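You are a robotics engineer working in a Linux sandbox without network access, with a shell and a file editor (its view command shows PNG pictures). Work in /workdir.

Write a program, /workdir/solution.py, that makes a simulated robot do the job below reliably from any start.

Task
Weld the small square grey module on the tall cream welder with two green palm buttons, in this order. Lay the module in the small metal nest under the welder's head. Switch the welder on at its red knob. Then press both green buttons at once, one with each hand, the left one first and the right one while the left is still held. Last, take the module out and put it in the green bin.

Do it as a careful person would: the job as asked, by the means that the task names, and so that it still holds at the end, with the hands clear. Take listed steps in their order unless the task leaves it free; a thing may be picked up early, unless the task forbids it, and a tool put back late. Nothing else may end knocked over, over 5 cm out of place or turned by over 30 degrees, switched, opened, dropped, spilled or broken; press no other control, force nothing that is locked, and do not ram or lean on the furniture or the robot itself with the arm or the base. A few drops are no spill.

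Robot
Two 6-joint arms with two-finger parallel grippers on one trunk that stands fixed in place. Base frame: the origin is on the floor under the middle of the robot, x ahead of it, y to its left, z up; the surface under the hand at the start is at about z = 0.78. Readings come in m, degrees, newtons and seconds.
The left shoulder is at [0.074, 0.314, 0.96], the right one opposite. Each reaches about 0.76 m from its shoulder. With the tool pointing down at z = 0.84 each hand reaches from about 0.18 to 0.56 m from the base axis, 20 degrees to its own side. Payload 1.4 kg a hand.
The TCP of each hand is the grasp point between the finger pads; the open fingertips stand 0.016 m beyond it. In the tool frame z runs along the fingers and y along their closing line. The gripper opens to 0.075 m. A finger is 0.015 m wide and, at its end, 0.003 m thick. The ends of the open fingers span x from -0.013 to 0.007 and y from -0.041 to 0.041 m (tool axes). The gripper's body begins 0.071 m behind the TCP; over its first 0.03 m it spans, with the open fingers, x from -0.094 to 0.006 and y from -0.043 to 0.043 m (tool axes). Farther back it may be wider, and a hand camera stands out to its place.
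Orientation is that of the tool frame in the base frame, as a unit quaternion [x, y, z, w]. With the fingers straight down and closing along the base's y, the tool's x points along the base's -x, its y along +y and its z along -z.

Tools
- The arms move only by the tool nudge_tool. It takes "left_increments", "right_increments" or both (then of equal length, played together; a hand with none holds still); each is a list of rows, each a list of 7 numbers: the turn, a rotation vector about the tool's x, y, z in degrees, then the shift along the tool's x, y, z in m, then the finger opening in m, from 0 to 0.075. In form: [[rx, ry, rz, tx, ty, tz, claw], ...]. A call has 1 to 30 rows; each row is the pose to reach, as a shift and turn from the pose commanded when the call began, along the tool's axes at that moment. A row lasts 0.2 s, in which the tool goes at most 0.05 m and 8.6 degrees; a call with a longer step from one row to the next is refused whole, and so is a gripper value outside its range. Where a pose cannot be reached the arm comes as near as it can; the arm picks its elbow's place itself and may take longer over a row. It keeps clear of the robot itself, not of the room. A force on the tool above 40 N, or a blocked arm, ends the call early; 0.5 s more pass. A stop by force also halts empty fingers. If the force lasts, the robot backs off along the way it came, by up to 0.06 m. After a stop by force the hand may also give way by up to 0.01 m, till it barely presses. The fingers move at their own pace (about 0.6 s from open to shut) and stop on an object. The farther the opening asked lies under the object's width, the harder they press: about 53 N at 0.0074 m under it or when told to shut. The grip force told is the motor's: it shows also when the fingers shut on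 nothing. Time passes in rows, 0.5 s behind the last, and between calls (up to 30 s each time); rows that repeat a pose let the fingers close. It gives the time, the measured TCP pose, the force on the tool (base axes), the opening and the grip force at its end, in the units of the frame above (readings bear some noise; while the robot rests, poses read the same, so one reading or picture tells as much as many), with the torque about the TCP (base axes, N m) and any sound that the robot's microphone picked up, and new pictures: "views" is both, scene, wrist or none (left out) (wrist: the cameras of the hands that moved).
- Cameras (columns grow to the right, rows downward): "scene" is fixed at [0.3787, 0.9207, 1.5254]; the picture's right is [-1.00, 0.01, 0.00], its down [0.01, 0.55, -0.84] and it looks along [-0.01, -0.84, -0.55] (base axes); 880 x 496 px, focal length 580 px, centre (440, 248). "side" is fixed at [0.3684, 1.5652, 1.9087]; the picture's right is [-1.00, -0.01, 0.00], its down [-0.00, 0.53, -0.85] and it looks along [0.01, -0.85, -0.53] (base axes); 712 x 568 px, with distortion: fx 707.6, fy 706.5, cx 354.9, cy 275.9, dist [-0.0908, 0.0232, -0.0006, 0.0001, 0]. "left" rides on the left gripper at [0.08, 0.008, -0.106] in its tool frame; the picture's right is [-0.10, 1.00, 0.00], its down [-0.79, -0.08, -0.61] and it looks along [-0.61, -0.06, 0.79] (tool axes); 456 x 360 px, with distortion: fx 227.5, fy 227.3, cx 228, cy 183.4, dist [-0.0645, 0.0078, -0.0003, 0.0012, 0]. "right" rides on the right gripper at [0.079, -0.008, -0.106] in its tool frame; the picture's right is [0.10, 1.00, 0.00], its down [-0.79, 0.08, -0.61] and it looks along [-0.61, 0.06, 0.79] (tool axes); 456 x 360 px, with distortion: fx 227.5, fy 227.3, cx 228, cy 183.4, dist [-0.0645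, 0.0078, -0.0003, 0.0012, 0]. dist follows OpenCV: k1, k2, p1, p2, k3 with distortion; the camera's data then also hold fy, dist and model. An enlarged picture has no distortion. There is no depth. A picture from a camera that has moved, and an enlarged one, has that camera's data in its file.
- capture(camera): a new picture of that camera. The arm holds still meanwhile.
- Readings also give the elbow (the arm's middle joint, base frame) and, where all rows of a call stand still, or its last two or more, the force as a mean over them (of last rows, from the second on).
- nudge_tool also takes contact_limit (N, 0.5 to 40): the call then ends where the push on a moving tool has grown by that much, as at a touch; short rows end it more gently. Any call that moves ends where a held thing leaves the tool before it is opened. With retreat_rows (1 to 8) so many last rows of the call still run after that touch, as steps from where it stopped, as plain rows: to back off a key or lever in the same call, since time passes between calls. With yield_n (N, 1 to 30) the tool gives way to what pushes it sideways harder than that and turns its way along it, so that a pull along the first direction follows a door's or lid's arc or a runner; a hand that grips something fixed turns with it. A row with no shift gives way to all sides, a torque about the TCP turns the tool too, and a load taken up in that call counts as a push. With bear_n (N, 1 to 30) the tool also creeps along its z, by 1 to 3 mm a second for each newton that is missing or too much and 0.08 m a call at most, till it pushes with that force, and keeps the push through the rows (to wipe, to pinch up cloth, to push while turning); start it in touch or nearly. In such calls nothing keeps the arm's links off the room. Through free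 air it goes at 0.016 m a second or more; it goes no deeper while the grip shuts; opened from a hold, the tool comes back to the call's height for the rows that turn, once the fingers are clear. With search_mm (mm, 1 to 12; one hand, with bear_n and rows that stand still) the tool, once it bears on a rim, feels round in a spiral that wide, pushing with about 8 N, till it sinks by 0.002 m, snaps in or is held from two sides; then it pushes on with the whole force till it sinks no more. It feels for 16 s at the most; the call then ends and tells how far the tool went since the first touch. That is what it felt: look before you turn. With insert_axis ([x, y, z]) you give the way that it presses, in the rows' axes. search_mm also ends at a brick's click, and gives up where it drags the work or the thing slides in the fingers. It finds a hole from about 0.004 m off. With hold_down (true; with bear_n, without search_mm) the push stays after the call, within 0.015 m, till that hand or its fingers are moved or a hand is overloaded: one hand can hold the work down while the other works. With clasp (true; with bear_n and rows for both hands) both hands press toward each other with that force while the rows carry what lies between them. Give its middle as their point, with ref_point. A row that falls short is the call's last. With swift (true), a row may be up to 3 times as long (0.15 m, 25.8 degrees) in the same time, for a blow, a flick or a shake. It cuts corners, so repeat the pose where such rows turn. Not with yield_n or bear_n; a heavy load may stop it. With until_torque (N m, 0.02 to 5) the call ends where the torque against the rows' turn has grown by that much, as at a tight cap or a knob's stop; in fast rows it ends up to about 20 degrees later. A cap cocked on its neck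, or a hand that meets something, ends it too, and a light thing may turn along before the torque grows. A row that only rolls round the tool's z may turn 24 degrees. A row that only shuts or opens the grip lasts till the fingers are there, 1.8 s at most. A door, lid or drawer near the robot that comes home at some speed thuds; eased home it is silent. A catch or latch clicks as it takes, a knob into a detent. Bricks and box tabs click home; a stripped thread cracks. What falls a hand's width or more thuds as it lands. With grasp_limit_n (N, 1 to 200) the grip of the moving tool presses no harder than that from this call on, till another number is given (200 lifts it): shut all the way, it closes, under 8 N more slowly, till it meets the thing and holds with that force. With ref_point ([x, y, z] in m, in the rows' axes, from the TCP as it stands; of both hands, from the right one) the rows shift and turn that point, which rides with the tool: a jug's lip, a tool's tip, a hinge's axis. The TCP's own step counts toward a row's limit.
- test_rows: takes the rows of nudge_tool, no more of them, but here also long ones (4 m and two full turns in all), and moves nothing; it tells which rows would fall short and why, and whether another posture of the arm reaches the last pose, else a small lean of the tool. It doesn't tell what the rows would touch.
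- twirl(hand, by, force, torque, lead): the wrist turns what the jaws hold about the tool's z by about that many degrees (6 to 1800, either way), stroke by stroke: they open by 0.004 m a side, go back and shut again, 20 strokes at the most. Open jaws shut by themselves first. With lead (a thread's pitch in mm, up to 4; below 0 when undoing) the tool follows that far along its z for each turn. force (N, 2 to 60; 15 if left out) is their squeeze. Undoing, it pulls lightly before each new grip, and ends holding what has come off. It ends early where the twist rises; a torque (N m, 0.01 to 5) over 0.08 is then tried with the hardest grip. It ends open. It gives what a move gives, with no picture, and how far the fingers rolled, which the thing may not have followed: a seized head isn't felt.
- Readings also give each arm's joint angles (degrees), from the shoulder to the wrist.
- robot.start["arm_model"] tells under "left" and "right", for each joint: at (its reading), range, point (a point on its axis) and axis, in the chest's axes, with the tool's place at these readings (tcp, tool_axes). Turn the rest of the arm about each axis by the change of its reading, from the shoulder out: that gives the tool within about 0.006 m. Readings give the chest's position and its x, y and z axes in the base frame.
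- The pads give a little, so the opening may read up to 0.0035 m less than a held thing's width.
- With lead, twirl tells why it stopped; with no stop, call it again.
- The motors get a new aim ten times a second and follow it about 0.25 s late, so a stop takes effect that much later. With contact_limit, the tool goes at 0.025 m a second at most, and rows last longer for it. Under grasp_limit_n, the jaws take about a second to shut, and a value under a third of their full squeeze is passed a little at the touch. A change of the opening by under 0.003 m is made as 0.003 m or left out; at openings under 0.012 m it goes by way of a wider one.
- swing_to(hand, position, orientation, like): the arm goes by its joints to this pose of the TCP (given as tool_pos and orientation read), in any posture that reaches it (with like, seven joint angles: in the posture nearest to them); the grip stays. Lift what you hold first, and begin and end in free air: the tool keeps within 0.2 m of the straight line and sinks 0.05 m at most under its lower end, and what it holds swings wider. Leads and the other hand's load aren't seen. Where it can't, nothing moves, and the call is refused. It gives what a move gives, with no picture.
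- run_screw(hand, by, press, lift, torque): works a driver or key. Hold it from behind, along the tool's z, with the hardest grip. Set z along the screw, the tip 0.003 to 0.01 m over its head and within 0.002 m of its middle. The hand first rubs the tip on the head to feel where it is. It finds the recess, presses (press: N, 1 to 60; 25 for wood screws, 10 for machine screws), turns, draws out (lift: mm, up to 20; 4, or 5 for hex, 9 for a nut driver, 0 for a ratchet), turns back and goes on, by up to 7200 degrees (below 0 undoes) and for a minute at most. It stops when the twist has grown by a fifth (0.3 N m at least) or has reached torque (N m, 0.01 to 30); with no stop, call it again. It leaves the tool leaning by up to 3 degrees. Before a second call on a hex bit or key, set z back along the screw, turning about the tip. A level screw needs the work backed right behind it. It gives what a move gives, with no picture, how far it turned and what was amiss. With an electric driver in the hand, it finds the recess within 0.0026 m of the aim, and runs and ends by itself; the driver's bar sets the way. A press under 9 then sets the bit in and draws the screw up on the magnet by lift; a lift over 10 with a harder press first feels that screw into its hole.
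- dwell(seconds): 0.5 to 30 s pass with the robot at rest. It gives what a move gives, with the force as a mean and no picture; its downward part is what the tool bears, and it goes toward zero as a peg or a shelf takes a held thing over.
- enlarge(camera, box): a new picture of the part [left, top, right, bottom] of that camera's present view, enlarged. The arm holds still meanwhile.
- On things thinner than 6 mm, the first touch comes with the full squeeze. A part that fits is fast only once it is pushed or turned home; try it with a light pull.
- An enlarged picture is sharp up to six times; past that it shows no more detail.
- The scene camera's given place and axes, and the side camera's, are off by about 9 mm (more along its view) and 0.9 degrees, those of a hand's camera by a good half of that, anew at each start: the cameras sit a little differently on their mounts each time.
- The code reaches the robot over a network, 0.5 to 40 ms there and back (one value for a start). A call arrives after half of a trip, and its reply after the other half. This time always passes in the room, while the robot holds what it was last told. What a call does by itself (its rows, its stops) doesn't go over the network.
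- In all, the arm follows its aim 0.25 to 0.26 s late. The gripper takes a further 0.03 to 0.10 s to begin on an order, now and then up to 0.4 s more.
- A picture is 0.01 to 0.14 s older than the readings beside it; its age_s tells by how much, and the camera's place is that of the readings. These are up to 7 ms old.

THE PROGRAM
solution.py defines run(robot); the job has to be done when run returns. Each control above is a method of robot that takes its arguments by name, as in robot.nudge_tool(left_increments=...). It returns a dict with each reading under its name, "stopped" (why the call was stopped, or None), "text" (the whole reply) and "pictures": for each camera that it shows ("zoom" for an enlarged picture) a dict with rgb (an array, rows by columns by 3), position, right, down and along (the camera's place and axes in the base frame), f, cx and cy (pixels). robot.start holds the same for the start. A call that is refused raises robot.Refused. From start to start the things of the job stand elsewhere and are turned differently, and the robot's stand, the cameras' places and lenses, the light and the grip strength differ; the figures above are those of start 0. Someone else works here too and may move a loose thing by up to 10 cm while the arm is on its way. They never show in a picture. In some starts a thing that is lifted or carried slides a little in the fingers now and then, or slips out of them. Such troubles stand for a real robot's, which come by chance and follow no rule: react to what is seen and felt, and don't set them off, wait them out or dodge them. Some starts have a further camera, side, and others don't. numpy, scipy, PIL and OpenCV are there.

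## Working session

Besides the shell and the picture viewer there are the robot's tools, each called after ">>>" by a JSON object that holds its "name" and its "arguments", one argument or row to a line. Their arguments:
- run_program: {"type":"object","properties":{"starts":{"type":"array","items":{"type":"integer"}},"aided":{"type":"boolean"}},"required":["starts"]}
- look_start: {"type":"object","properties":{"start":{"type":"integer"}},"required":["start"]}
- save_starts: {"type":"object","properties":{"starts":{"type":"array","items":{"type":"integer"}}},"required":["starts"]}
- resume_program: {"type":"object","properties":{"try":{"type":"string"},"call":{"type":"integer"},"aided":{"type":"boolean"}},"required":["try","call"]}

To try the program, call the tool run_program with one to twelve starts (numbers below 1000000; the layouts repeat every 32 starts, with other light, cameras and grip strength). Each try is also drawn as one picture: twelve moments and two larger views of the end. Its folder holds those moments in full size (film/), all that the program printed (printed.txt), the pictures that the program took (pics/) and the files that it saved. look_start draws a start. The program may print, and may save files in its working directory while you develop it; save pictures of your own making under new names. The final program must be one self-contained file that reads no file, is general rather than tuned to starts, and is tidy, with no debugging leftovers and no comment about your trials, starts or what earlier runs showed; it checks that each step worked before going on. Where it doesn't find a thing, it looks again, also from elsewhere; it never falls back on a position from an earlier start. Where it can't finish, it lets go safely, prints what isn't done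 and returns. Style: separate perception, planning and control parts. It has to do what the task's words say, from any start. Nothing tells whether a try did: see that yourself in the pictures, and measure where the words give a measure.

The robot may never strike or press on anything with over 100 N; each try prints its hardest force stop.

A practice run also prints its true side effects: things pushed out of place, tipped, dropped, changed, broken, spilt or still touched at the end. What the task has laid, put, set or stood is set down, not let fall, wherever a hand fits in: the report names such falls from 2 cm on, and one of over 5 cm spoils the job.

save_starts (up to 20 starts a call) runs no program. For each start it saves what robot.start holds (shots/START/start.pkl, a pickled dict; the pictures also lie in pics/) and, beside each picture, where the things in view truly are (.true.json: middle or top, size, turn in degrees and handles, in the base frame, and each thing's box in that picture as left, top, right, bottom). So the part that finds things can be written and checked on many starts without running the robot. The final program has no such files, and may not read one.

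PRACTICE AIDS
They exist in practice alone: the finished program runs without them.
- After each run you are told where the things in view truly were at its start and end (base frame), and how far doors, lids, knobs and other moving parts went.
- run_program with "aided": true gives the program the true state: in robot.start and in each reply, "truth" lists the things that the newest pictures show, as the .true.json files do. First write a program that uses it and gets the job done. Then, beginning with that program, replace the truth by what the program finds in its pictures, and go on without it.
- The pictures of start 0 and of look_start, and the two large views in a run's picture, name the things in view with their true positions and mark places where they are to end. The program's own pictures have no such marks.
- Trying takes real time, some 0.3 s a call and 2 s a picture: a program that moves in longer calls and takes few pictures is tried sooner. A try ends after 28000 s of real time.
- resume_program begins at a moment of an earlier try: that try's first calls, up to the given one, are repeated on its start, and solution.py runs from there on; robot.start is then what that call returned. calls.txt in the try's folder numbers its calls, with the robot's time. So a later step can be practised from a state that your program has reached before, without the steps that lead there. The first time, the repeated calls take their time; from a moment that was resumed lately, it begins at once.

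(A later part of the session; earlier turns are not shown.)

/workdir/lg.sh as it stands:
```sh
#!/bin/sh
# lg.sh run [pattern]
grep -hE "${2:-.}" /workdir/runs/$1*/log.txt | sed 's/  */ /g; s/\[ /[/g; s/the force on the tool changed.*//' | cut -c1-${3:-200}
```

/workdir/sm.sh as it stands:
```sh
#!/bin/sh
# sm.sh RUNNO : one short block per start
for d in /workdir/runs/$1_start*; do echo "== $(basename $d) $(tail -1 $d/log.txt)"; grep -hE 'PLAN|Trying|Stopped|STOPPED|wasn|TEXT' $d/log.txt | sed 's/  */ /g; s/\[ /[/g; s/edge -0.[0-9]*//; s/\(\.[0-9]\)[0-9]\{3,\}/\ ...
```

```bash
cd /workdir && ./sm.sh 028 | cut -c1-120; ./lg.sh 028_start15 'push|TEXT' 200
```

```text
== 028_start10 [218   297] END cpu 28.518194397
[35 45] PLAN left tilt 40 yaw 0 -> [-133. 80. -45.] 0 cost 3.5  room 38.8 24.0
[62 76] PLAN left tilt 67 yaw -0 -> [0. 0. 0.] 0 cost 2.2  room 27.5 9.2
[112 135] click; 
[113 137] TEXT left hand out of reach, approached as far as the arm can: row 1 (row 1: the arm can't take that pose from
[137 179] click; [143 184] thud; [145 185] click; 
[160 206] PLAN left tilt 67 yaw 1 -> [-133. 0. -45.] 0 cost 3.5  room 10.2 24.0
[189 245] PLAN right tilt 31 yaw 0 -> [-80.2 -231.7 -41. ] 38 cost 0.9  room 31.2 21.9
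== 028_start12 [229   326] END cpu 35.732467118
[37 54] PLAN left tilt 36 yaw -5 -> [-133. 80. -45.] 0 cost 6.2  room 3.0 24.0
[45 61] PRINT Trying again: the module isn't where it was.
[60 86] PLAN left tilt 25 yaw -7 -> [-133. 120. -45.] 0 cost 3.3  room 27.3 24.0
[84 115] PLAN left tilt 67 yaw -0 -> [0. 0. 0.] 0 cost 2.2  room 27.5 9.2
[129 171] click; [152 211] click; [158 216] click, thud; 
[173 236] PLAN left tilt 67 yaw 0 -> [-133. -80. -45.] 0 cost 3.5  room 11.2 24.0
[199 273] PLAN right tilt 31 yaw -0 -> [-46.1 -296.9 -41. ] -18 cost 1.2  room 31.4 14.4
== 028_start15 [242   337] END cpu 44.868513505
[35 43] PLAN left tilt 67 yaw -37 -> [0. 0. 0.] 0 cost 2.5  room 27.0 9.2
[43 51] PRINT Trying again: the module isn't where it was.
[58 73] PLAN left tilt 67 yaw -40 -> [0. 0. 0.] 0 cost 2.4  room 27.5 9.2
[91 111] PLAN left tilt 67 yaw -0 -> [0. 0. 0.] 0 cost 2.5  room 11.7 9.2
[126 157] click; 
[127 159] TEXT left hand out of reach, approached as far as the arm can: row 1 (row 1: the arm can't take that pose from
[149 199] click; [157 205] click, thud; 
[172 228] PLAN left tilt 67 yaw 0 -> [-133. 0. -45.] 0 cost 3.5  room 9.5 24.0
[197 263] PLAN right tilt 25 yaw -0 -> [-84.8 -233.6 -41. ] 20 cost 0.8  room 31.8 20.8
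== 028_start18 [242   342] END cpu 32.483291695
[40 59] PLAN left tilt 40 yaw 0 -> [-133. 120. -45.] 0 cost 3.5  room 38.8 24.0
[64 87] PLAN left tilt 67 yaw -0 -> [0. 0. 0.] 0 cost 2.2  room 27.5 9.2
[97 124] PLAN left tilt 67 yaw -0 -> [0. 0. 0.] 0 cost 2.7  room 14.0 12.3
[138 181] STOPPED stopped in row 19 (right hand): the arm was blocked (hand on something outside); the commanded pose is
[138 181] click; 
[139 182] STOPPED stopped in row 1 (right hand): the arm was blocked (hand on something outside); the commanded pose is 
[164 226] click; [170 231] thud, click; 
[185 251] PLAN left tilt 67 yaw 0 -> [-133. -120. -45.] 0 cost 3.6  room 10.5 24.0
[211 289] PLAN right tilt 31 yaw 2 -> [-33.3 -297.1 -41. ] 31 cost 1.1  room 24.5 14.4
== 028_start2 [228   320] END cpu 31.266106675
[35 45] PLAN left tilt 25 yaw 36 -> [-133. 120. -45.] 0 cost 3.2  room 45.0 24.0
[59 74] PLAN left tilt 67 yaw -0 -> [0. 0. 0.] 0 cost 2.2  room 27.5 9.2
[91 111] PLAN left tilt 67 yaw 0 -> [0. 0. 0.] 0 cost 2.7  room 14.0 12.3
[127 159] click; [150 201] click; [156 206] thud, click; 
[171 227] PLAN left tilt 67 yaw 0 -> [-133. 0. -45.] 0 cost 3.1  room 11.4 24.0
[198 265] PLAN right tilt 36 yaw -0 -> [-53.2 -256.1 -41. ] 42 cost 1.0  room 32.7 19.3
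== 028_start3 [178   246] END cpu 25.974128949
[35 42] PLAN left tilt 67 yaw -8 -> [0. 0. 0.] 0 cost 2.4  room 15.9 9.2
[80 96] click; [103 134] click; [109 139] click, thud; 
[124 160] PLAN left tilt 67 yaw 0 -> [-133. -40. -45.] 0 cost 3.6  room 9.2 24.0
[148 195] PLAN right tilt 25 yaw 2 -> [-54.9 -281.8 -41. ] 37 cost 0.9  room 24.7 22.0
== 028_start5 [307   412] END cpu 36.68909041
[35 42] PLAN left tilt 67 yaw 10 -> [0. 0. 0.] 0 cost 2.2  room 27.5 9.2
[67 78] PLAN left tilt 67 yaw -2 -> [0. 0. 0.] 0 cost 3.6  room 8.7 12.3
[93 110] PLAN left tilt 67 yaw 1 -> [0. 0. 0.] 0 cost 2.8  room 13.0 12.3
[117 140] PLAN left tilt 67 yaw -0 -> [0. 0. 0.] 0 cost 2.8  room 13.0 12.3
[143 171] PLAN left tilt 67 yaw 1 -> [0. 0. 0.] 0 cost 2.5  room 11.7 9.2
[166 199] PLAN left tilt 67 yaw -0 -> [0. 0. 0.] 0 cost 2.9  room 12.4 12.3
[207 255] click; [230 296] click; [236 300] click, thud; 
[251 322] PLAN left tilt 67 yaw 1 -> [-133. -80. -45.] 0 cost 3.6  room 9.5 24.0
[277 360] PLAN right tilt 25 yaw -0 -> [-81.6 -320.8 -41. ] -2 cost 0.9  room 30.8 20.8
== 028_start6 [209   293] END cpu 29.428564056
[35 43] PLAN left tilt 67 yaw -29 -> [0. 0. 0.] 0 cost 2.2  room 27.5 9.2
[67 80] PLAN left tilt 67 yaw 0 -> [0. 0. 0.] 0 cost 2.7  room 14.0 12.3
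[101 128] click; [124 169] click; [132 175] click, thud; [134 176] click; 
[147 198] PLAN left tilt 67 yaw 0 -> [-133. -80. -45.] 0 cost 3.5  room 10.3 24.0
[175 236] PLAN right tilt 36 yaw 1 -> [-85.9 -321.4 -41. ] -43 cost 1.3  room 32.5 15.7
== 028_start7 [205   295] END cpu 28.760174487
[35 44] PLAN left tilt 67 yaw -41 -> [0. 0. 0.] 0 cost 4.1  room 11.4 14.0
[67 83] PLAN left tilt 67 yaw 0 -> [0. 0. 0.] 0 cost 2.6  room 11.6 9.2
[101 130] click; [126 173] click; [132 178] thud; [134 179] click; [136 181] click, thud; 
[149 202] PLAN left tilt 67 yaw 1 -> [-133. -120. -45.] 0 cost 3.4  room 10.0 24.0
[175 240] PLAN right tilt 31 yaw 0 -> [-81.6 -342.7 -41. ] -41 cost 0.9  room 32.5 21.8
== 028_start9 [137   200] END cpu 30.394957521
[35 44] PLAN left tilt 40 yaw 36 -> [-133. 80. -45.] 0 cost 3.4  room 24.2 24.0
[43 51] PRINT Trying again: the module isn't where it was.
[130 189] PRINT Stopped: the module couldn't be brought there. Not done: lay the module in the nest; switch the welder o
[126 157] TEXT heard: click
[127 159] TEXT left hand out of reach, approached as far as the arm can: row 1 (row 1: the arm can't take that pose from this posture; short by 0.0 m and 3.0 degrees)
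[148 197] push left [2.6 -3.5 5.6] [-0.4, 0.3, 1.7] {'left palm button': -0.0, 'right palm button': -0.0, 'tool': -0.0, 'ram': -0.0}
[149 199] TEXT heard: click
[150 199] push left [2.6 -2.8 -4.1] [4.9, -2.4, 4.2] {'left palm button': 0.004, 'right palm button': -0.0, 'tool': -0.0, 'ram': -0.0}
[152 200] push left [2.2 -3.1 -5.1] [6.1, -1.4, 8.2] {'left palm button': 0.004, 'right palm button': -0.0, 'tool': -0.0, 'ram': -0.0}
[154 202] push right [3.1 1.9 7.3] [0.6, -0.5, 2.2] {'left palm button': 0.004, 'right palm button': -0.0, 'tool': -0.0, 'ram': -0.0}
[156 203] push right [2.8 2.1 -0.3] [0.5, -0.1, 3.8] {'left palm button': 0.004, 'right palm button': 0.0014, 'tool': -0.0, 'ram': -0.0}
[157 205] TEXT heard: click, thud
[158 205] push right [3. 2. -3.7] [3.0, 2.1, 7.5] {'left palm button': 0.004, 'right palm button': 0.004, 'tool': -0.0, 'ram': -0.0}
[160 206] push right [2.7 1.8 -4.9] [-0.9, -0.6, 11.0] {'left palm button': 0.004, 'right palm button': 0.004, 'tool': -0.0, 'ram': -0.0}
```

```bash
cd /workdir && ls && wc -l src/*.py && cat src/a_geom.py src/b_model.py
```

```text
__pycache__
ba.py
build.sh
debug.py
dev.py
dump.py
e1.py
e2.py
e3.py
e4.py
e5.py
e6.py
exp.py
geo.py
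geo2.py
geo3.py
geo4.py
geo5.py
lg.sh
lib.py
mont.py
old
pics
runs
shots
slips.py
sm.sh
solution.py
src
start0
sub.py
t1.py
t10.py
t11.py
t12.py
t13.py
t14.py
t15.py
t16.py
t17.py
t18.py
t19.py
t2.py
t20.py
t21.py
t22.py
t23.py
t24.py
t25.py
t26.py
t27.py
t3.py
t4.py
t5.py
t6.py
t7.py
t8.py
t9.py
tmp
x1.py
x2.py
  104 src/a_geom.py
  161 src/b_model.py
  249 src/c_fit.py
  188 src/d_find.py
   98 src/e_kin.py
  328 src/f_plan.py
  173 src/g_hand.py
  214 src/h_look.py
  334 src/i_job.py
 1849 total
import contextlib
import functools
import itertools
from dataclasses import dataclass

import cv2
import numpy as np
from scipy.ndimage import map_coordinates, maximum_filter
from scipy.spatial import ConvexHull
from scipy.spatial.transform import Rotation


# ---------------------------------------------------------------- geometry

def rot(vector):
    """Rotation matrix of a rotation vector in radians."""
    return cv2.Rodrigues(np.asarray(vector, float))[0]


def rotvec(matrix):
    return Rotation.from_matrix(matrix).as_rotvec()


def frame(position=(0, 0, 0), rotation=np.eye(3)):
    pose = np.eye(4)
    pose[:3, :3], pose[:3, 3] = rotation, position
    return pose


def upright(position, yaw):
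    """A frame with z up, turned by yaw degrees."""
    return frame(position, rot([0, 0, np.radians(yaw)]))


def tool_frame(position, yaw, tilt, roll=0.0):
    """A tool pose whose fingers lean by tilt degrees from straight down towards the heading yaw."""
    return frame(position, Rotation.from_euler("ZYZ", [yaw, 180 - tilt, roll], degrees=True).as_matrix())


def twist(six):
    """The pose made of a shift and a rotation vector."""
    return frame(six[:3], rot(six[3:]))


def untwist(pose):
    return np.r_[pose[:3, 3], rotvec(pose[:3, :3])]


def inverse(pose):
    return frame(-pose[:3, :3].T @ pose[:3, 3], pose[:3, :3].T)


def apply(pose, points):
    return np.asarray(points) @ pose[:3, :3].T + pose[:3, 3]


def shifted(pose, shift):
    return frame(pose[:3, 3] + shift, pose[:3, :3])


def gap_between(first, second):
    """How far apart two poses are: (metres, degrees)."""
    step = untwist(inverse(first) @ second)
    return np.linalg.norm(step[:3]), np.degrees(np.linalg.norm(step[3:]))


def in_steps(corners, metres, degrees):
    """The poses after the first on straight lines through corners, at most so far apart."""
    poses = []
    for first, second in zip(corners, corners[1:]):
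        count = max(1, int(np.ceil(max(np.divide(gap_between(first, second), (metres, degrees))))))
        step = untwist(inverse(first) @ second)
        poses += [first @ twist(step * (k + 1) / count) for k in range(count)]
    return poses


def yaw_of(pose):
    return np.degrees(np.arctan2(pose[1, 0], pose[0, 0]))


def wrap(angle, period=360.0):
    return (angle + period / 2) % period - period / 2


def box(xs, ys, zs):
    return np.array(list(itertools.product(xs, ys, zs)), float)


def lathe(centre, profile, axis=2, sides=24):
    """Corners of a solid of revolution; profile lists (radius, height along the axis)."""
    angle = np.arange(sides) * 2 * np.pi / sides
    rings = [np.c_[r * np.cos(angle), r * np.sin(angle), np.full(sides, h)] for r, h in profile]
    return np.roll(np.vstack(rings), axis - 2, axis=1) + centre


def slab(half_x, half_y, radius, zs):
    """Corners of a box with rounded upright edges."""
    angle = np.radians([0, 30, 60, 90])
    arc = np.c_[half_x - radius + radius * np.cos(angle), half_y - radius + radius * np.sin(angle)]
    return np.array([[sx * x, sy * y, z] for sx in (1, -1) for sy in (1, -1) for x, y in arc for z in zs])


def planes_of(corners):
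    return np.unique(ConvexHull(corners).equations.round(9), axis=0)


# ---------------------------------------------------------------- shapes of the things and of the hand
# The welder's frame has its origin in the middle of the nest's top, with x away from the robot.
# The module's and the bin's frames lie in the middle of their bottoms.

TABLE_Z = 0.78
NEST_HEIGHT = 0.045
BASE_HEIGHT = 0.03
BASE_BOX = ((-0.083, 0.168), (-0.145, 0.145), (-NEST_HEIGHT, BASE_HEIGHT - NEST_HEIGHT))
NEST_BOX = ((-0.041, 0.041), (-0.041, 0.041), (BASE_HEIGHT - NEST_HEIGHT, 0))
BUTTONS = {"left": np.array([-0.05, 0.115, 0.009]), "right": np.array([-0.05, -0.115, 0.009])}
KNOB = np.array([-0.066, 0.0, 0.245])
KNOB_ON = 90.0
LAMP, DISPLAY = np.array([-0.042, 0.0, 0.3413]), np.array([-0.0422, 0.0, 0.3902])
MODULE_HALF, MODULE_TOP = 0.026, 0.0185
BIN_HALF, BIN_MOUTH, BIN_FLOOR = (0.1042, 0.08), (0.097, 0.0721), (0.0896, 0.0645)
BIN_TOP, BIN_FLOOR_Z = 0.06, 0.004
CLUTTER_TOP = 0.022
WIDE_OPEN = 0.075
FINGERTIP = np.array([0.005, 0.0, 0.016])
HAND_BOXES = [((-0.13, 0.01), (-0.07, 0.07), (-0.28, 0.02)), ((0, 0.11), (-0.025, 0.025), (-0.14, -0.095))]

GREEN = (-0.5, 1.0, -0.5)
PALE = (0.5, -1.0, 0.5)
RED = (1.0, -0.6, -0.4)
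GLOW = (2.0, -1.0, 0.0)
DARK = (-0.3, -0.4, -0.3)
BRIGHT = (0.3, 0.4, 0.3)
GREY = (0.8, -1.0, 0.2)
DEEP_GREEN = (0.0, 0.9, -0.9)


class Part:
    """A convex piece of a thing, and how its edge shows: the colour mix that is higher inside it.

    A part with no colour only hides others. only picks the outline points to use and most limits their number;
    facing keeps the side of a level outline that is near to the camera (1) or far from it (-1).
    """

    def __init__(self, corners, colour=None, signed=True, only=None, most=90, facing=0, hides=True):
        self.corners, self.colour, self.signed = corners, colour, signed
        self.only, self.most, self.facing = only, most, facing
        solid = np.linalg.matrix_rank(corners - corners[0], tol=1e-6) == 3
        self.planes = planes_of(corners) if solid and hides else None


def knob_parts(angle):
    turn = frame((0, 0, KNOB[2]), rot([np.radians(angle), 0, 0]))
    disc = lathe((0, 0, 0), [(0.0177, -0.0427), (0.0177, -0.0411)], axis=0)
    bar = box((KNOB[0], -0.0427), (-0.0058, 0.0058), (-0.0185, 0.0185))
    return [Part(apply(turn, disc), RED, only=lambda spots: np.abs(apply(inverse(turn), spots)[:, 1]) > 0.008),
            Part(apply(turn, bar))]


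def welder_parts(knob_angle, from_low):
    """Seen from low down, the lower rim of a button is lost against its green stem."""
    dome = [(0.0193, -0.0068), (0.0193, 0.0011), (0.016, 0.0052), (0.0073, 0.0088), (0.001, 0.0091)]
    wide, narrow = (-0.0412, 0.0412), (-0.0385, 0.0385)
    plate = np.vstack([box(wide, narrow, (-0.015, -0.0027)), box(narrow, wide, (-0.015, -0.0027)),
                       box(narrow, narrow, (0,))])
    rim = (lambda spots: spots[:, 2] > -0.0065) if from_low else None
    return [*(Part(lathe(top * [1, 1, 0], dome, sides=16), GREEN, only=rim) for top in BUTTONS.values()),
            *(Part(box((-0.0135, 0.0197), (side * 0.0336, side * 0.0394), (0, 0.0023)), DARK) for side in (1, -1)),
            Part(box((0.0337, 0.0394), (-0.0196, 0.0196), (0, 0.0023)), DARK),
            Part(plate, BRIGHT, signed=False, most=150),
            Part(lathe((0, 0, 0), [(0.0239, 0.0742), (0.0115, 0.1026)]), BRIGHT, signed=False),
            Part(lathe((0, 0, 0), [(0.0236, 0.1119), (0.0236, 0.1274)]), DARK),
            Part(lathe((0, 0, 0), [(0.02, 0.1274), (0.02, 0.19)]), BRIGHT, signed=False,
                 only=lambda spots: np.abs(spots[:, 2] - 0.155) < 0.02),
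            Part(lathe(LAMP, [(0.0052, 0), (0.0042, -0.0022)], axis=0, sides=12), GREEN),
            Part(DISPLAY + box((0, 0.003), (-0.03, 0.03), (-0.0143, 0.0143)), DARK),
            Part(box((-0.038, 0.165), (-0.037, 0.037), (0.185, 0.44))),
            Part(box(BASE_BOX[0], BASE_BOX[1], (-NEST_HEIGHT, -0.0155))),
            *knob_parts(knob_angle)]


@functools.cache
def module_parts():
    """Body, top and label."""
    return [Part(slab(MODULE_HALF, MODULE_HALF, 0.0034, (0, MODULE_TOP)), BRIGHT, signed=False, most=160),
            Part(slab(MODULE_HALF, MODULE_HALF, 0.0034, (MODULE_TOP,)), BRIGHT, signed=False, most=120),
            Part(slab(0.0122, 0.0092, 0.0015, (MODULE_TOP + 0.002,)), BRIGHT)]


@functools.cache
def bin_parts():
    """The walls show greener than the table, the rim and the floor."""
    body = Part(np.vstack([slab(0.099, 0.076, 0.012, (BIN_TOP - 0.004,)), slab(0.087, 0.067, 0.008, (0,))]), GREEN,
                only=lambda spots: spots[:, 2] < 0.045, most=160, hides=False)
    posts = [np.array([[*BIN_MOUTH, BIN_TOP - 0.001], [*np.add(BIN_FLOOR, 0.002), 0]]) * [x, y, 1]
             for x, y in ((1, 1), (1, -1), (-1, -1), (-1, 1))]
    walls = [np.vstack([posts[index - 1], post]) for index, post in enumerate(posts)]
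    return [body, *(Part(np.vstack([wall, wall * [1.005, 1.005, 1]])) for wall in walls),
            Part(slab(*BIN_HALF, 0.014, (BIN_TOP,)), PALE, most=160, facing=1),
            Part(slab(*BIN_MOUTH, 0.01, (BIN_TOP,)), GREEN, most=160, facing=-1),
            Part(slab(*BIN_FLOOR, 0.006, (BIN_FLOOR_Z,)), PALE, most=160, facing=-1)]


def finger_parts(width):
    parts = []
    for side in (1, -1):
        def finger(*rings):
            return np.array([[x, side * (width / 2 + y), z] for ring in rings for x, y, z in ring])

        tip = [(0.0057, 0, 0.016), (0.0057, 0.0028, 0.016), (-0.006, 0, 0.0153), (-0.006, 0.0028, 0.0153)]
        kink = [(0.006, 0, -0.0106), (0.006, 0.0073, -0.0106), (-0.026, 0, -0.0106), (-0.026, 0.005, -0.0106)]
        root = [(0.0055, 0.002, -0.058), (0.0055, 0.0275, -0.058), (-0.0542, 0.0034, -0.036), (-0.0542, 0.008, -0.036)]

        def clear_of_body(spots):
            outer = (np.abs(spots[:, 1]) > width / 2 + 0.008) & (spots[:, 2] > -0.05) & (spots[:, 0] > 0)
            return (spots[:, 2] < -0.012) & ((spots[:, 2] > -0.033) | outer)

        parts += [Part(finger(tip, kink), DARK, only=lambda spots: spots[:, 2] > -0.004),
                  Part(finger(kink, root), DARK, only=clear_of_body)]
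    return parts


def gripper_solids(width):
    """The fingers and the gripper's body as convex solids in the tool's frame."""
    section = ((0.006, 0.016, 0.003), (-0.007, 0.016, 0.003), (0.006, -0.062, 0.03), (-0.094, -0.06, 0.02))
    fingers = [np.array([[x, side * (width / 2 + y), z] for x, z, thick in section for y in (0, thick)])
               for side in (1, -1)]
    return [*fingers, box((-0.094, 0.008), (-0.045, 0.045), (-0.11, -0.064))]


def camera_solids():
    """The hand's camera and its stalk as convex solids in the tool's frame."""
    housing = box((-0.013, 0.013), (-0.021, 0.021), (-0.013, 0.013))
    return [box((-0.015, 0.08), (-0.012, 0.012), (-0.123, -0.108)),
            apply(frame((0.089, 0, -0.118), rot([0, -0.66, 0])), housing)]


def module_solid():
    return box((-MODULE_HALF, MODULE_HALF), (-MODULE_HALF, MODULE_HALF), (0, MODULE_TOP))


def welder_boxes():
    """The room that the welder takes up, as (xs, ys, zs)."""
    feet = [((x - 0.013, x + 0.013), (side * 0.145, side * 0.173), (-NEST_HEIGHT, 0.002 - NEST_HEIGHT))
            for x in (-0.02, 0.115) for side in (1, -1)]
    buttons = [((x - 0.018, x + 0.018), (y - 0.018, y + 0.018), (-0.015, z)) for x, y, z in BUTTONS.values()]
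    return [BASE_BOX, NEST_BOX, *feet, *buttons,
            ((0.05, 0.168), (-0.03, 0.03), (-0.015, 0.185)),
            *(((-x, x), (-y, y), (0.074, 0.185)) for x, y in ((0.0235, 0.008), (0.017, 0.017), (0.008, 0.0235))),
            ((-0.029, 0.0), (-0.006, 0.006), (0.112, 0.128)),
            ((-0.041, 0.168), (-0.04, 0.04), (0.185, 0.6)),
            ((-0.02, 0.06), (-0.06, 0.0), (0.2, 0.3)),
            ((KNOB[0], -0.041), (-0.017, 0.017), (KNOB[2] - 0.017, KNOB[2] + 0.017))]


def bin_boxes():
    """The bin's floor, and its flaring walls in three bands."""
    (long, wide), boxes = BIN_HALF, []
    for band in range(3):
        inner = BIN_FLOOR + np.subtract(BIN_MOUTH, BIN_FLOOR) * (band + 0.5) / 3
        zs = (band * BIN_TOP / 3, (band + 1) * BIN_TOP / 3)
        for side in (1, -1):
            boxes += [((side * inner[0], side * long), (-wide, wide), zs),
                      ((-long, long), (side * inner[1], side * wide), zs)]
    return [((-long, long), (-wide, wide), (0, BIN_FLOOR_Z)), *boxes]
```

```bash
cd /workdir && cat src/c_fit.py src/d_find.py
```

```text
# ---------------------------------------------------------------- perception: outlines in pictures

FAINT_EDGE, CLEAR_EDGE = 0.02, 0.12
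EDGE_NOISE = 2.0


class View:
    """One picture and the model of its camera."""

    def __init__(self, picture):
        self.rgb = np.asarray(picture["rgb"])
        self.size = np.array(self.rgb.shape[1::-1])
        axes = np.array([picture["right"], picture["down"], picture["along"]], float).T
        self.pose = frame(picture["position"], Rotation.from_matrix(axes).as_matrix())
        self.focal = np.array([picture["f"], picture.get("fy", picture["f"])], float)
        self.centre = np.array([picture["cx"], picture["cy"]], float) - 0.5
        self.dist = np.array(picture.get("dist", [0.0] * 5), float)
        self._maps = {}

    def project(self, points):
        """Pixels of points in the camera's frame; points far outside the view land outside the picture."""
        depth = np.maximum(points[..., 2], 1e-3)
        x, y = points[..., 0] / depth, points[..., 1] / depth
        k1, k2, p1, p2, k3 = self.dist
        r2 = np.minimum(x * x + y * y, 3.0)
        gain = 1 + r2 * (k1 + r2 * (k2 + r2 * k3))
        xc, yc = np.clip(x, -2, 2), np.clip(y, -2, 2)
        u = x * gain + 2 * p1 * xc * yc + p2 * (r2 + 2 * xc * xc)
        v = y * gain + p1 * (r2 + 2 * yc * yc) + 2 * p2 * xc * yc
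        return np.stack([u, v], -1) * self.focal + self.centre

    def holds(self, pixels, margin=1.0):
        return np.all((pixels >= margin) & (pixels <= self.size - 1 - margin), axis=-1)

    def channel(self, weights, blur):
        """A weighted sum of the log colours, whose steps depend on neither brightness nor colour cast."""
        key = (weights, blur)
        if key not in self._maps:
            smooth = cv2.GaussianBlur(self.rgb.astype(np.float32), (0, 0), blur)
            self._maps[key] = np.log(smooth + 14.0) @ np.float32(weights)
        return self._maps[key]

    def slopes(self, weights, blur):
        """The gradient of a channel, along the columns and along the rows."""
        key = (weights, blur, "slopes")
        if key not in self._maps:
            self._maps[key] = np.stack(np.gradient(self.channel(weights, blur))[::-1], -1)
        return self._maps[key]

    def sample(self, weights, blur, pixels):
        return map_coordinates(self.channel(weights, blur), [pixels[..., 1], pixels[..., 0]], order=1, mode="nearest")


@dataclass
class Outline:
    """Points on a model's visible contours, with what to expect there in one view."""
    view: View
    points: np.ndarray
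    normals: np.ndarray
    parts: list
    owner: np.ndarray

    def profiles(self, pixels, offsets, blur):
        """How strongly the picture steps, the way each part's edge should, along each normal."""
        along = pixels[:, None] + offsets[None, :, None] * self.normals[:, None]
        half = 0.7 * blur * self.normals[:, None]
        steps = np.zeros(along.shape[:2])
        for index, part in enumerate(self.parts):
            rows = self.owner == index
            if rows.any():
                inner = self.view.sample(part.colour, blur, (along - half)[rows])
                step = inner - self.view.sample(part.colour, blur, (along + half)[rows])
                steps[rows] = step if part.signed else np.abs(step)
        return steps


def hidden_by(eye, points, solids):
    """Which points cannot be seen from eye; each solid is given by the planes that bound it."""
    rays = points - eye
    hidden = np.zeros(len(points), bool)
    end = 1 - 0.0015 / np.linalg.norm(rays, axis=1)
    for planes in solids:
        slope, gap = rays @ planes[:, :3].T, -(planes[:, :3] @ eye + planes[:, 3])
        cut = gap / np.where(np.abs(slope) < 1e-12, 1e-12, slope)
        enter = np.where(slope < 0, cut, 0).max(axis=1)
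        hidden |= enter < np.minimum(np.where(slope >= 0, cut, np.inf).min(axis=1), end)
    return hidden


def contour_of(corners, eye):
    """A closed line round a convex part as seen from eye, in short steps; None if the eye is too close for that."""
    rays = corners - eye
    for ahead in (rays.mean(axis=0) / np.linalg.norm(rays.mean(axis=0)), np.array([0, 0, -1.0])):
        if (rays @ ahead).min() > 0.005:
            across = np.cross(ahead, np.eye(3)[np.argmin(np.abs(ahead))])
            flat = rays @ np.c_[across, np.cross(ahead, across)] / (rays @ ahead)[:, None]
            ring = corners[ConvexHull(flat, qhull_options="QJ").vertices]
            steps = np.linspace(ring, np.roll(ring, -1, axis=0), 12, endpoint=False, axis=1)
            return np.vstack([*steps, ring[0]])
    return None


def outline_of(parts, view, pose, blockers=(), spacing=3.0, margin=1.0):
    """The contours of parts at pose (model to camera). blockers are solids in the camera's frame."""
    eye = inverse(pose)[:3, 3]
    points, normals, owner = [np.zeros((0, 3))], [np.zeros((0, 2))], [np.zeros(0, int)]
    for index, part in enumerate(parts):
        line = None if part.colour is None else contour_of(part.corners, eye)
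        if line is None:
            continue
        pixels = view.project(apply(pose, line))
        inside = view.holds(pixels, margin - 30)
        length = np.r_[0, np.cumsum(np.linalg.norm(np.diff(pixels, axis=0), axis=1) * (inside[1:] & inside[:-1]))]
        if length[-1] < spacing:
            continue
        count = int(np.clip(length[-1] / spacing, 8, part.most))
        marks = np.interp((np.arange(count) + 0.5) * length[-1] / count, length, np.arange(len(line)))
        edge = np.minimum(marks.astype(int), len(line) - 2)
        way = np.diff(line, axis=0)[edge]
        spots = line[edge] + (marks - edge)[:, None] * way
        pixels = view.project(apply(pose, spots))
        tangent = view.project(apply(pose, spots + 0.1 * way)) - pixels
        outward = tangent[:, ::-1] * [1, -1] / (np.linalg.norm(tangent, axis=1, keepdims=True) + 1e-12)
        others = [other.planes for other in parts if other is not part and other.planes is not None]
        keep = view.holds(pixels, margin) & ~hidden_by(eye, spots, others)
        keep &= ~hidden_by(np.zeros(3), apply(pose, spots), blockers)
        if part.only is not None:
            keep &= part.only(spots)
        if part.facing:
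            downward = view.project(apply(pose, spots - [0, 0, 0.01])) - pixels
            keep &= part.facing * np.sum(downward * outward, axis=1) > 0.15 * np.linalg.norm(downward, axis=1)
        points.append(spots[keep])
        normals.append(outward[keep])
        owner.append(np.full(keep.sum(), index))
    return Outline(view, np.vstack(points), np.vstack(normals), parts, np.concatenate(owner))


def nearest_edges(outline, pose, reach, blur):
    """For each outline point the pixel of the best edge within reach, and a weight from 0 to 1."""
    pixels = outline.view.project(apply(pose, outline.points))
    pitch = max(0.25, reach / 12)
    offsets = np.arange(-reach, reach + pitch / 2, pitch)
    steps = outline.profiles(pixels, offsets, blur)
    peak = np.zeros_like(steps)
    peak[:, 1:-1] = steps[:, 1:-1] * ((steps[:, 1:-1] >= steps[:, :-2]) & (steps[:, 1:-1] >= steps[:, 2:]))
    best = np.clip(np.argmax(peak * np.exp(-0.7 * (offsets / reach) ** 2), axis=1), 1, len(offsets) - 2)
    rows = np.arange(len(best))
    before, here, after = (steps[rows, best + k] for k in (-1, 0, 1))
    fine = np.clip(0.5 * (before - after) / np.minimum(before - 2 * here + after, -1e-9), -0.5, 0.5)
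    weight = np.clip((peak[rows, best] - FAINT_EDGE) / (CLEAR_EDGE - FAINT_EDGE), 0, 1)
    return pixels + (offsets[best] + fine * pitch)[:, None] * outline.normals, weight


def match(outline, placings, blur, toll=0.0):
    """How well the outline lies on edges, for each of several placings of its points in the camera's frame.

    toll is taken off for each point in the picture, so that a long outline doesn't win by its length.
    """
    pixels = np.rint(outline.view.project(placings)).astype(int)
    inside = outline.view.holds(pixels)
    pixels[~inside] = 0
    score = np.zeros(len(placings))
    for index, part in enumerate(outline.parts):
        rows = outline.owner == index
        if rows.any():
            slopes = outline.view.slopes(part.colour, blur)[pixels[:, rows, 1], pixels[:, rows, 0]]
            step = -1.4 * blur * np.sum(slopes * outline.normals[rows], axis=-1)
            step = np.clip(step, -0.05, 0.25) if part.signed else 0.5 * np.minimum(np.abs(step), 0.25)
            score += np.sum((step - toll) * inside[:, rows], axis=1)
    return score


def slide_onto(parts, view, pose, blockers, angle):
    """Turn the camera by up to angle degrees, roll it and change its distance till the outline matches best."""
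    outline = outline_of(parts, view, pose, blockers, spacing=5.0)
    if len(outline.points) < 10:
        return pose
    seen = apply(pose, outline.points)
    middle = seen.mean(axis=0)
    ahead = middle / np.linalg.norm(middle)
    across = np.cross([0, 1, 0], ahead)
    across /= np.linalg.norm(across)
    blur = float(np.round(max(1.5, view.focal[0] * np.radians(angle) / 20), 1))
    pitch = blur / view.focal[0]
    steps = np.arange(-np.radians(angle), np.radians(angle) + pitch / 2, pitch)
    turns = np.array([a * across + b * np.cross(ahead, across) for a in steps for b in steps])
    matrices = Rotation.from_rotvec(turns).as_matrix()
    prior = 1 - 0.15 * np.sum(turns ** 2, axis=1) / np.radians(angle) ** 2
    best = (-np.inf, pose)
    for scale, roll in itertools.product((1.0, 0.93, 1.07), (0.0, -angle / 2.5, angle / 2.5)):
        change = frame((scale - 1) * middle, rot(ahead * np.radians(roll)))
        score = prior * match(outline, apply(change, seen) @ matrices.transpose(0, 2, 1), blur)
        if score.max() > best[0]:
            best = (score.max(), frame(rotation=matrices[np.argmax(score)]) @ change @ pose)
    return best[1]


def slide_along(parts, view, pose, reach, pitch):
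    """Shift a thing by up to reach on the surface that it stands on; gives the best match and the pose with it."""
    outline = outline_of(parts, view, pose, spacing=5.0, margin=-120)
    steps = np.arange(-reach, reach + pitch / 2, pitch)
    shifts = box(steps, steps, (0,)) @ pose[:3, :3].T
    blur = float(np.round(max(1.0, 0.6 * pitch * view.focal[0] / np.linalg.norm(pose[:3, 3]))))
    score = match(outline, apply(pose, outline.points) + shifts[:, None], blur, toll=0.05)
    return score.max(), shifted(pose, shifts[np.argmax(score)])


@dataclass
class Fit:
    pose: np.ndarray
    support: float
    count: int


def fit_outline(parts, views, pose, prior, blockers=(), reaches=(6, 4, 2.5, 1.5, 1.5)):
    """Move pose (model to camera) till the outline lies on the edges in views, all taken from one place.

    prior(pose) gives the deviations from what is known beforehand, in standard deviations.
    reaches are the search distances of the rounds, in quarters of a degree.
    """
    support, count = 0.0, 0
    for reach in reaches:
        matches = []
        for view in views:
            outline = outline_of(parts, view, pose, blockers)
            span = max(1.5, reach * view.focal[0] * np.radians(0.25))
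            blur = 0.8 if span < 3 else 1.2 if span < 10 else 2.0
            matches.append((outline, *nearest_edges(outline, pose, span, blur), span))
        weight = np.concatenate([match[2] for match in matches])
        spans = np.concatenate([np.full(len(match[2]), match[3]) for match in matches])
        if weight.sum() < 8:
            return Fit(pose, 0.0, 0)

        def misses(trial):
            gaps = [np.sum((outline.view.project(apply(trial, outline.points)) - edges) * outline.normals, axis=1)
                    for outline, edges, _, _ in matches]
            return np.r_[np.concatenate(gaps) / EDGE_NOISE, prior(trial)]

        for _ in range(4):
            miss = misses(pose)
            slope = np.array([misses(pose @ twist(1e-5 * unit)) - miss for unit in np.eye(6)]).T / 1e-5
            gaps = miss[:len(weight)] * EDGE_NOISE
            trust = np.r_[weight / (1 + (3 * gaps / spans) ** 2), np.ones(len(miss) - len(weight))]
            pose = pose @ twist(-np.linalg.solve(slope.T @ (slope * trust[:, None]), slope.T @ (trust * miss)))
        count = len(weight)
        support = np.mean((weight > 0.15) & (np.abs(gaps) < np.maximum(0.9, 0.4 * spans)))
    return Fit(pose, float(support), count)


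# ---------------------------------------------------------------- perception: finding the things

WORKSPACE = ((0.4, 0.9), (-0.45, 0.45))
TABLE_PATCH = ((-0.26, 0.22), (-0.75, 0.62))
CELL = 0.002
BIN_REACH = 0.12


@dataclass
class Sight:
    """What a camera saw from one place: a picture and maybe an enlarged part of it."""
    views: list
    camera: np.ndarray
    blockers: tuple = ()

    def in_camera(self, pose):
        return inverse(self.camera) @ pose

    def without(self, solids, pose, margin):
        """The same sight, leaving out whatever these solids at pose cover."""
        return Sight(self.views, self.camera, self.blockers + blockers_of(solids, self.in_camera(pose), margin))


def grid(xs, ys, z, pitch):
    x, y = np.meshgrid(np.arange(*xs, pitch), np.arange(*ys, pitch), indexing="ij")
    return np.stack([x, y, np.full_like(x, z)], -1)


def peaks(score, count, spacing):
    """The places of the highest local maxima."""
    tops = np.argwhere((score == maximum_filter(score, spacing)) & (score > 0))
    chosen = []
    for top in sorted(tops, key=lambda top: -score[tuple(top)]):
        if len(chosen) < count and all(np.abs(top - other).max() > spacing / 2 for other in chosen):
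            chosen.append(top)
    return [tuple(top) for top in chosen]


def blockers_of(solids, to_camera, margin):
    """Solids as they hide things from a camera, grown by margin."""
    return tuple(planes_of(apply(to_camera, corners)) - [0, 0, 0, margin] for corners in solids)


def held_to(guess, sigmas, pivot=np.eye(4)):
    """A prior that keeps a pose near guess, measuring the difference in the model's frame pivot."""
    back = inverse(guess @ pivot)
    return lambda pose: untwist(back @ pose @ pivot) / sigmas


def fit_near(parts, sight, guess, sigmas, pivot=np.eye(4), search=0.0):
    """Fit parts, believed at guess in the base frame, to a sight; search is the doubt in degrees of view."""
    start = sight.in_camera(guess)
    prior, blockers = held_to(start, sigmas, pivot), sight.blockers
    pose = slide_onto(parts, sight.views[0], start, blockers, search) if search else start
    rough = fit_outline(parts, sight.views[:1], pose, prior, blockers, reaches=(6, 4, 2.5))
    fit = fit_outline(parts, sight.views, rough.pose, prior, blockers, reaches=(2.5, 1.5, 1.2))
    return Fit(sight.camera @ fit.pose, fit.support, fit.count)


def spot_welder(sights, doubts):
    """Likely places of the nest, best first, from the two green buttons and the red knob."""
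    nests = grid(*WORKSPACE, TABLE_Z + NEST_HEIGHT, 0.005)
    marks = [(BUTTONS["left"] - [0, 0, 0.007], GREEN), (BUTTONS["right"] - [0, 0, 0.007], GREEN),
             (KNOB + [0.013, 0, 0], RED)]
    score = np.zeros(nests.shape[:2])
    for sight, doubt in zip(sights, doubts):
        view, to_camera = sight.views[0], inverse(sight.camera)
        radius = 0.017 * view.focal[0] / np.linalg.norm(nests.mean(axis=(0, 1)) - sight.camera[:3, 3])
        blobs = {colour: np.clip(view.channel(colour, 0.4 * radius) - view.channel(colour, 1.6 * radius) - 0.03, 0, 0.25)
                 for colour in (GREEN, RED)}
        pixels = [view.project(apply(to_camera, nests + place)) for place, _ in marks]
        reach = np.radians(doubt) * view.focal[0]
        shifts = np.linspace(-reach, reach, 2 * int(reach / (0.7 * radius) + 1) + 1)
        best = np.zeros_like(score)
        for shift in itertools.product(shifts, shifts):
            seen = sum(map_coordinates(blobs[colour], (spots + shift).T[::-1], order=0).T
                       for spots, (_, colour) in zip(pixels, marks))
            best = np.maximum(best, seen * (1 - 0.1 * np.dot(shift, shift) / reach ** 2))
        score += best ** 2
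    return [upright(nests[top], 0) for top in peaks(cv2.GaussianBlur(score, (0, 0), 1.5), 3, 17)]


class TopView:
    """A sight laid onto a level plane, on a grid in the welder's frame."""

    def __init__(self, sight, welder, height):
        self.view, self.welder = sight.views[0], welder
        self.cells = grid(*TABLE_PATCH, height - NEST_HEIGHT, CELL)
        points = apply(sight.in_camera(welder), self.cells)
        self.pixels = self.view.project(points)
        self.seen = self.view.holds(self.pixels)
        grown = [planes - [0, 0, 0, 0.002] for planes in sight.blockers]
        self.seen[self.seen] = ~hidden_by(np.zeros(3), points[self.seen], grown)
        self.worktop = self.seen & (np.abs(self.cells[..., 0] + 0.07) < 0.09)

    def shade(self, colour):
        """A colour mix in each cell, less what is usual on the table."""
        values = self.view.sample(colour, 0.8, self.pixels)
        usual = np.median(values[self.worktop] if self.worktop.sum() > 500 else self.view.channel(colour, 0.8))
        return np.where(self.seen, values - usual, 0).astype(np.float32)

    def place(self, cell, height):
        return apply(self.welder, [*self.cells[cell][:2], height - NEST_HEIGHT])


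def circle(radius):
    angles = np.radians(np.arange(0, 360, 45))
    return radius * np.c_[np.cos(angles), np.sin(angles)]


def around(shade, radius):
    """For each cell eight values on a circle round it, the lowest first."""
    steps = np.rint(circle(radius) / CELL).astype(int)
    return np.sort([np.roll(cv2.blur(shade, (3, 3)), step, (0, 1)) for step in steps], axis=0)


def spot_module(sight, welder, height, either_side):
    """Likely places of a module that lies at this height over the table.

    It shows as a white label with grey all round or, if it may lie on either side, as a patch of its size.
    """
    top = TopView(sight, welder, height + MODULE_TOP)
    bright, grey = top.shade(BRIGHT), top.shade(GREY)
    scores = [np.minimum(cv2.blur(bright, (7, 7)) - around(bright, 0.0195)[-2], 2 * around(grey, 0.0195)[1]) - 0.15]
    if either_side:
        patch = -bright if height else grey
        scores.append(cv2.blur(around(patch, 0.018)[0] - around(patch, 0.048)[4], (5, 5)) - 0.08)
    near = (np.abs(top.cells[..., 1]) < 0.6) & (top.cells[..., 0] < 0.15) & top.seen
    return [top.place(cell, height) for score in scores for cell in peaks(score * near, 3, 25)]


def shows_label(sight, module):
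    """Whether the middle of the module's top is much brighter than its rim."""
    view = sight.views[0]
    spots = [np.c_[circle(radius), np.full(8, MODULE_TOP + 0.001)] for radius in (0.006, 0.0195)]
    middle, rim = (view.sample(BRIGHT, 0.8, view.project(apply(sight.in_camera(module), ring))) for ring in spots)
    return np.percentile(middle, 70) - np.median(rim) > 0.15


def display_lit(sight, welder):
    """Whether the red figures glow on the welder's front, which they do when it is on."""
    view = sight.views[0]
    patch = DISPLAY + box((0,), np.linspace(-0.02, 0.02, 21), np.linspace(-0.008, 0.008, 9))
    figures, casing = (view.sample(GLOW, 0.8, view.project(apply(sight.in_camera(welder), spots)))
                       for spots in (patch, patch - [0, 0, 0.028]))
    return np.percentile(figures, 85) - np.median(casing) > 0.45


def spot_bin(sight, welder):
    """Likely places of the bin: large patches of a deeper green than the table's."""
    top = TopView(sight, welder, 0.5 * BIN_TOP)
    score = cv2.GaussianBlur((top.shade(GREEN) > 0.12).astype(np.float32), (0, 0), 0.07 / CELL)
    return [top.place(cell, 0) for cell in peaks(score - 0.27, 2, 60)]


def fit_lying(parts, sight, guesses, search=0.0):
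    """The best fit of a thing that stands on a level surface, starting from each of the guesses."""
    sigmas = np.array([0.02, 0.02, 0.004, 0.02, 0.02, 0.3])
    fits = [fit_near(parts, sight, guess, sigmas, search=search) for guess in guesses]
    return max(fits, key=lambda fit: (fit.support - 0.4) * fit.count)


def fit_bin(sight, guess, turns):
    """The bin's pose near guess, trying it turned by each of turns; None if it doesn't show there.

    From close by its outline changes with its place, so the ground is then searched in smaller tiles.
    """
    tiles = int(np.ceil(BIN_REACH / (0.25 * gap_between(sight.camera, guess)[0])))
    middles = np.linspace(-BIN_REACH, BIN_REACH, 2 * tiles + 1)[1::2]
    starts = [sight.in_camera(guess @ upright((x, y, 0), turn))
              for x, y, turn in itertools.product(middles, middles, turns)]
    slid = sorted((slide_along(bin_parts(), sight.views[0], start, BIN_REACH / tiles, 0.005) for start in starts),
                  key=lambda result: -result[0])
    fit = fit_lying(bin_parts(), sight, [guess, *(sight.camera @ pose for _, pose in slid[:5])], search=3)
    return upright([*fit.pose[:2, 3], TABLE_Z], yaw_of(fit.pose)) if fit.support > 0.68 and fit.count >= 70 else None


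def map_table(sight, welder):
    """The table's front edge as an x of the welder's frame, which cells were seen, and which of them aren't bare."""
    top = TopView(sight, welder, 0.5 * CLUTTER_TOP)
    tint = np.hypot(cv2.blur(top.shade(GREY), (3, 3)), cv2.blur(top.shade(DEEP_GREEN), (3, 3)))
    odd = (tint > 0.17) & top.seen
    bare = (top.seen & ~odd).sum(axis=1) > 0.5 * np.maximum(top.seen.sum(axis=1), 40)
    front = int(np.argmax(np.convolve(bare, np.ones(8), "valid") == 8))
    edge = top.cells[front, 0, 0] if front > 3 and odd[front - 3].sum() > 20 else None
    return edge, top.seen, cv2.morphologyEx(odd.astype(np.uint8), cv2.MORPH_OPEN, np.ones((3, 3))) > 0
```

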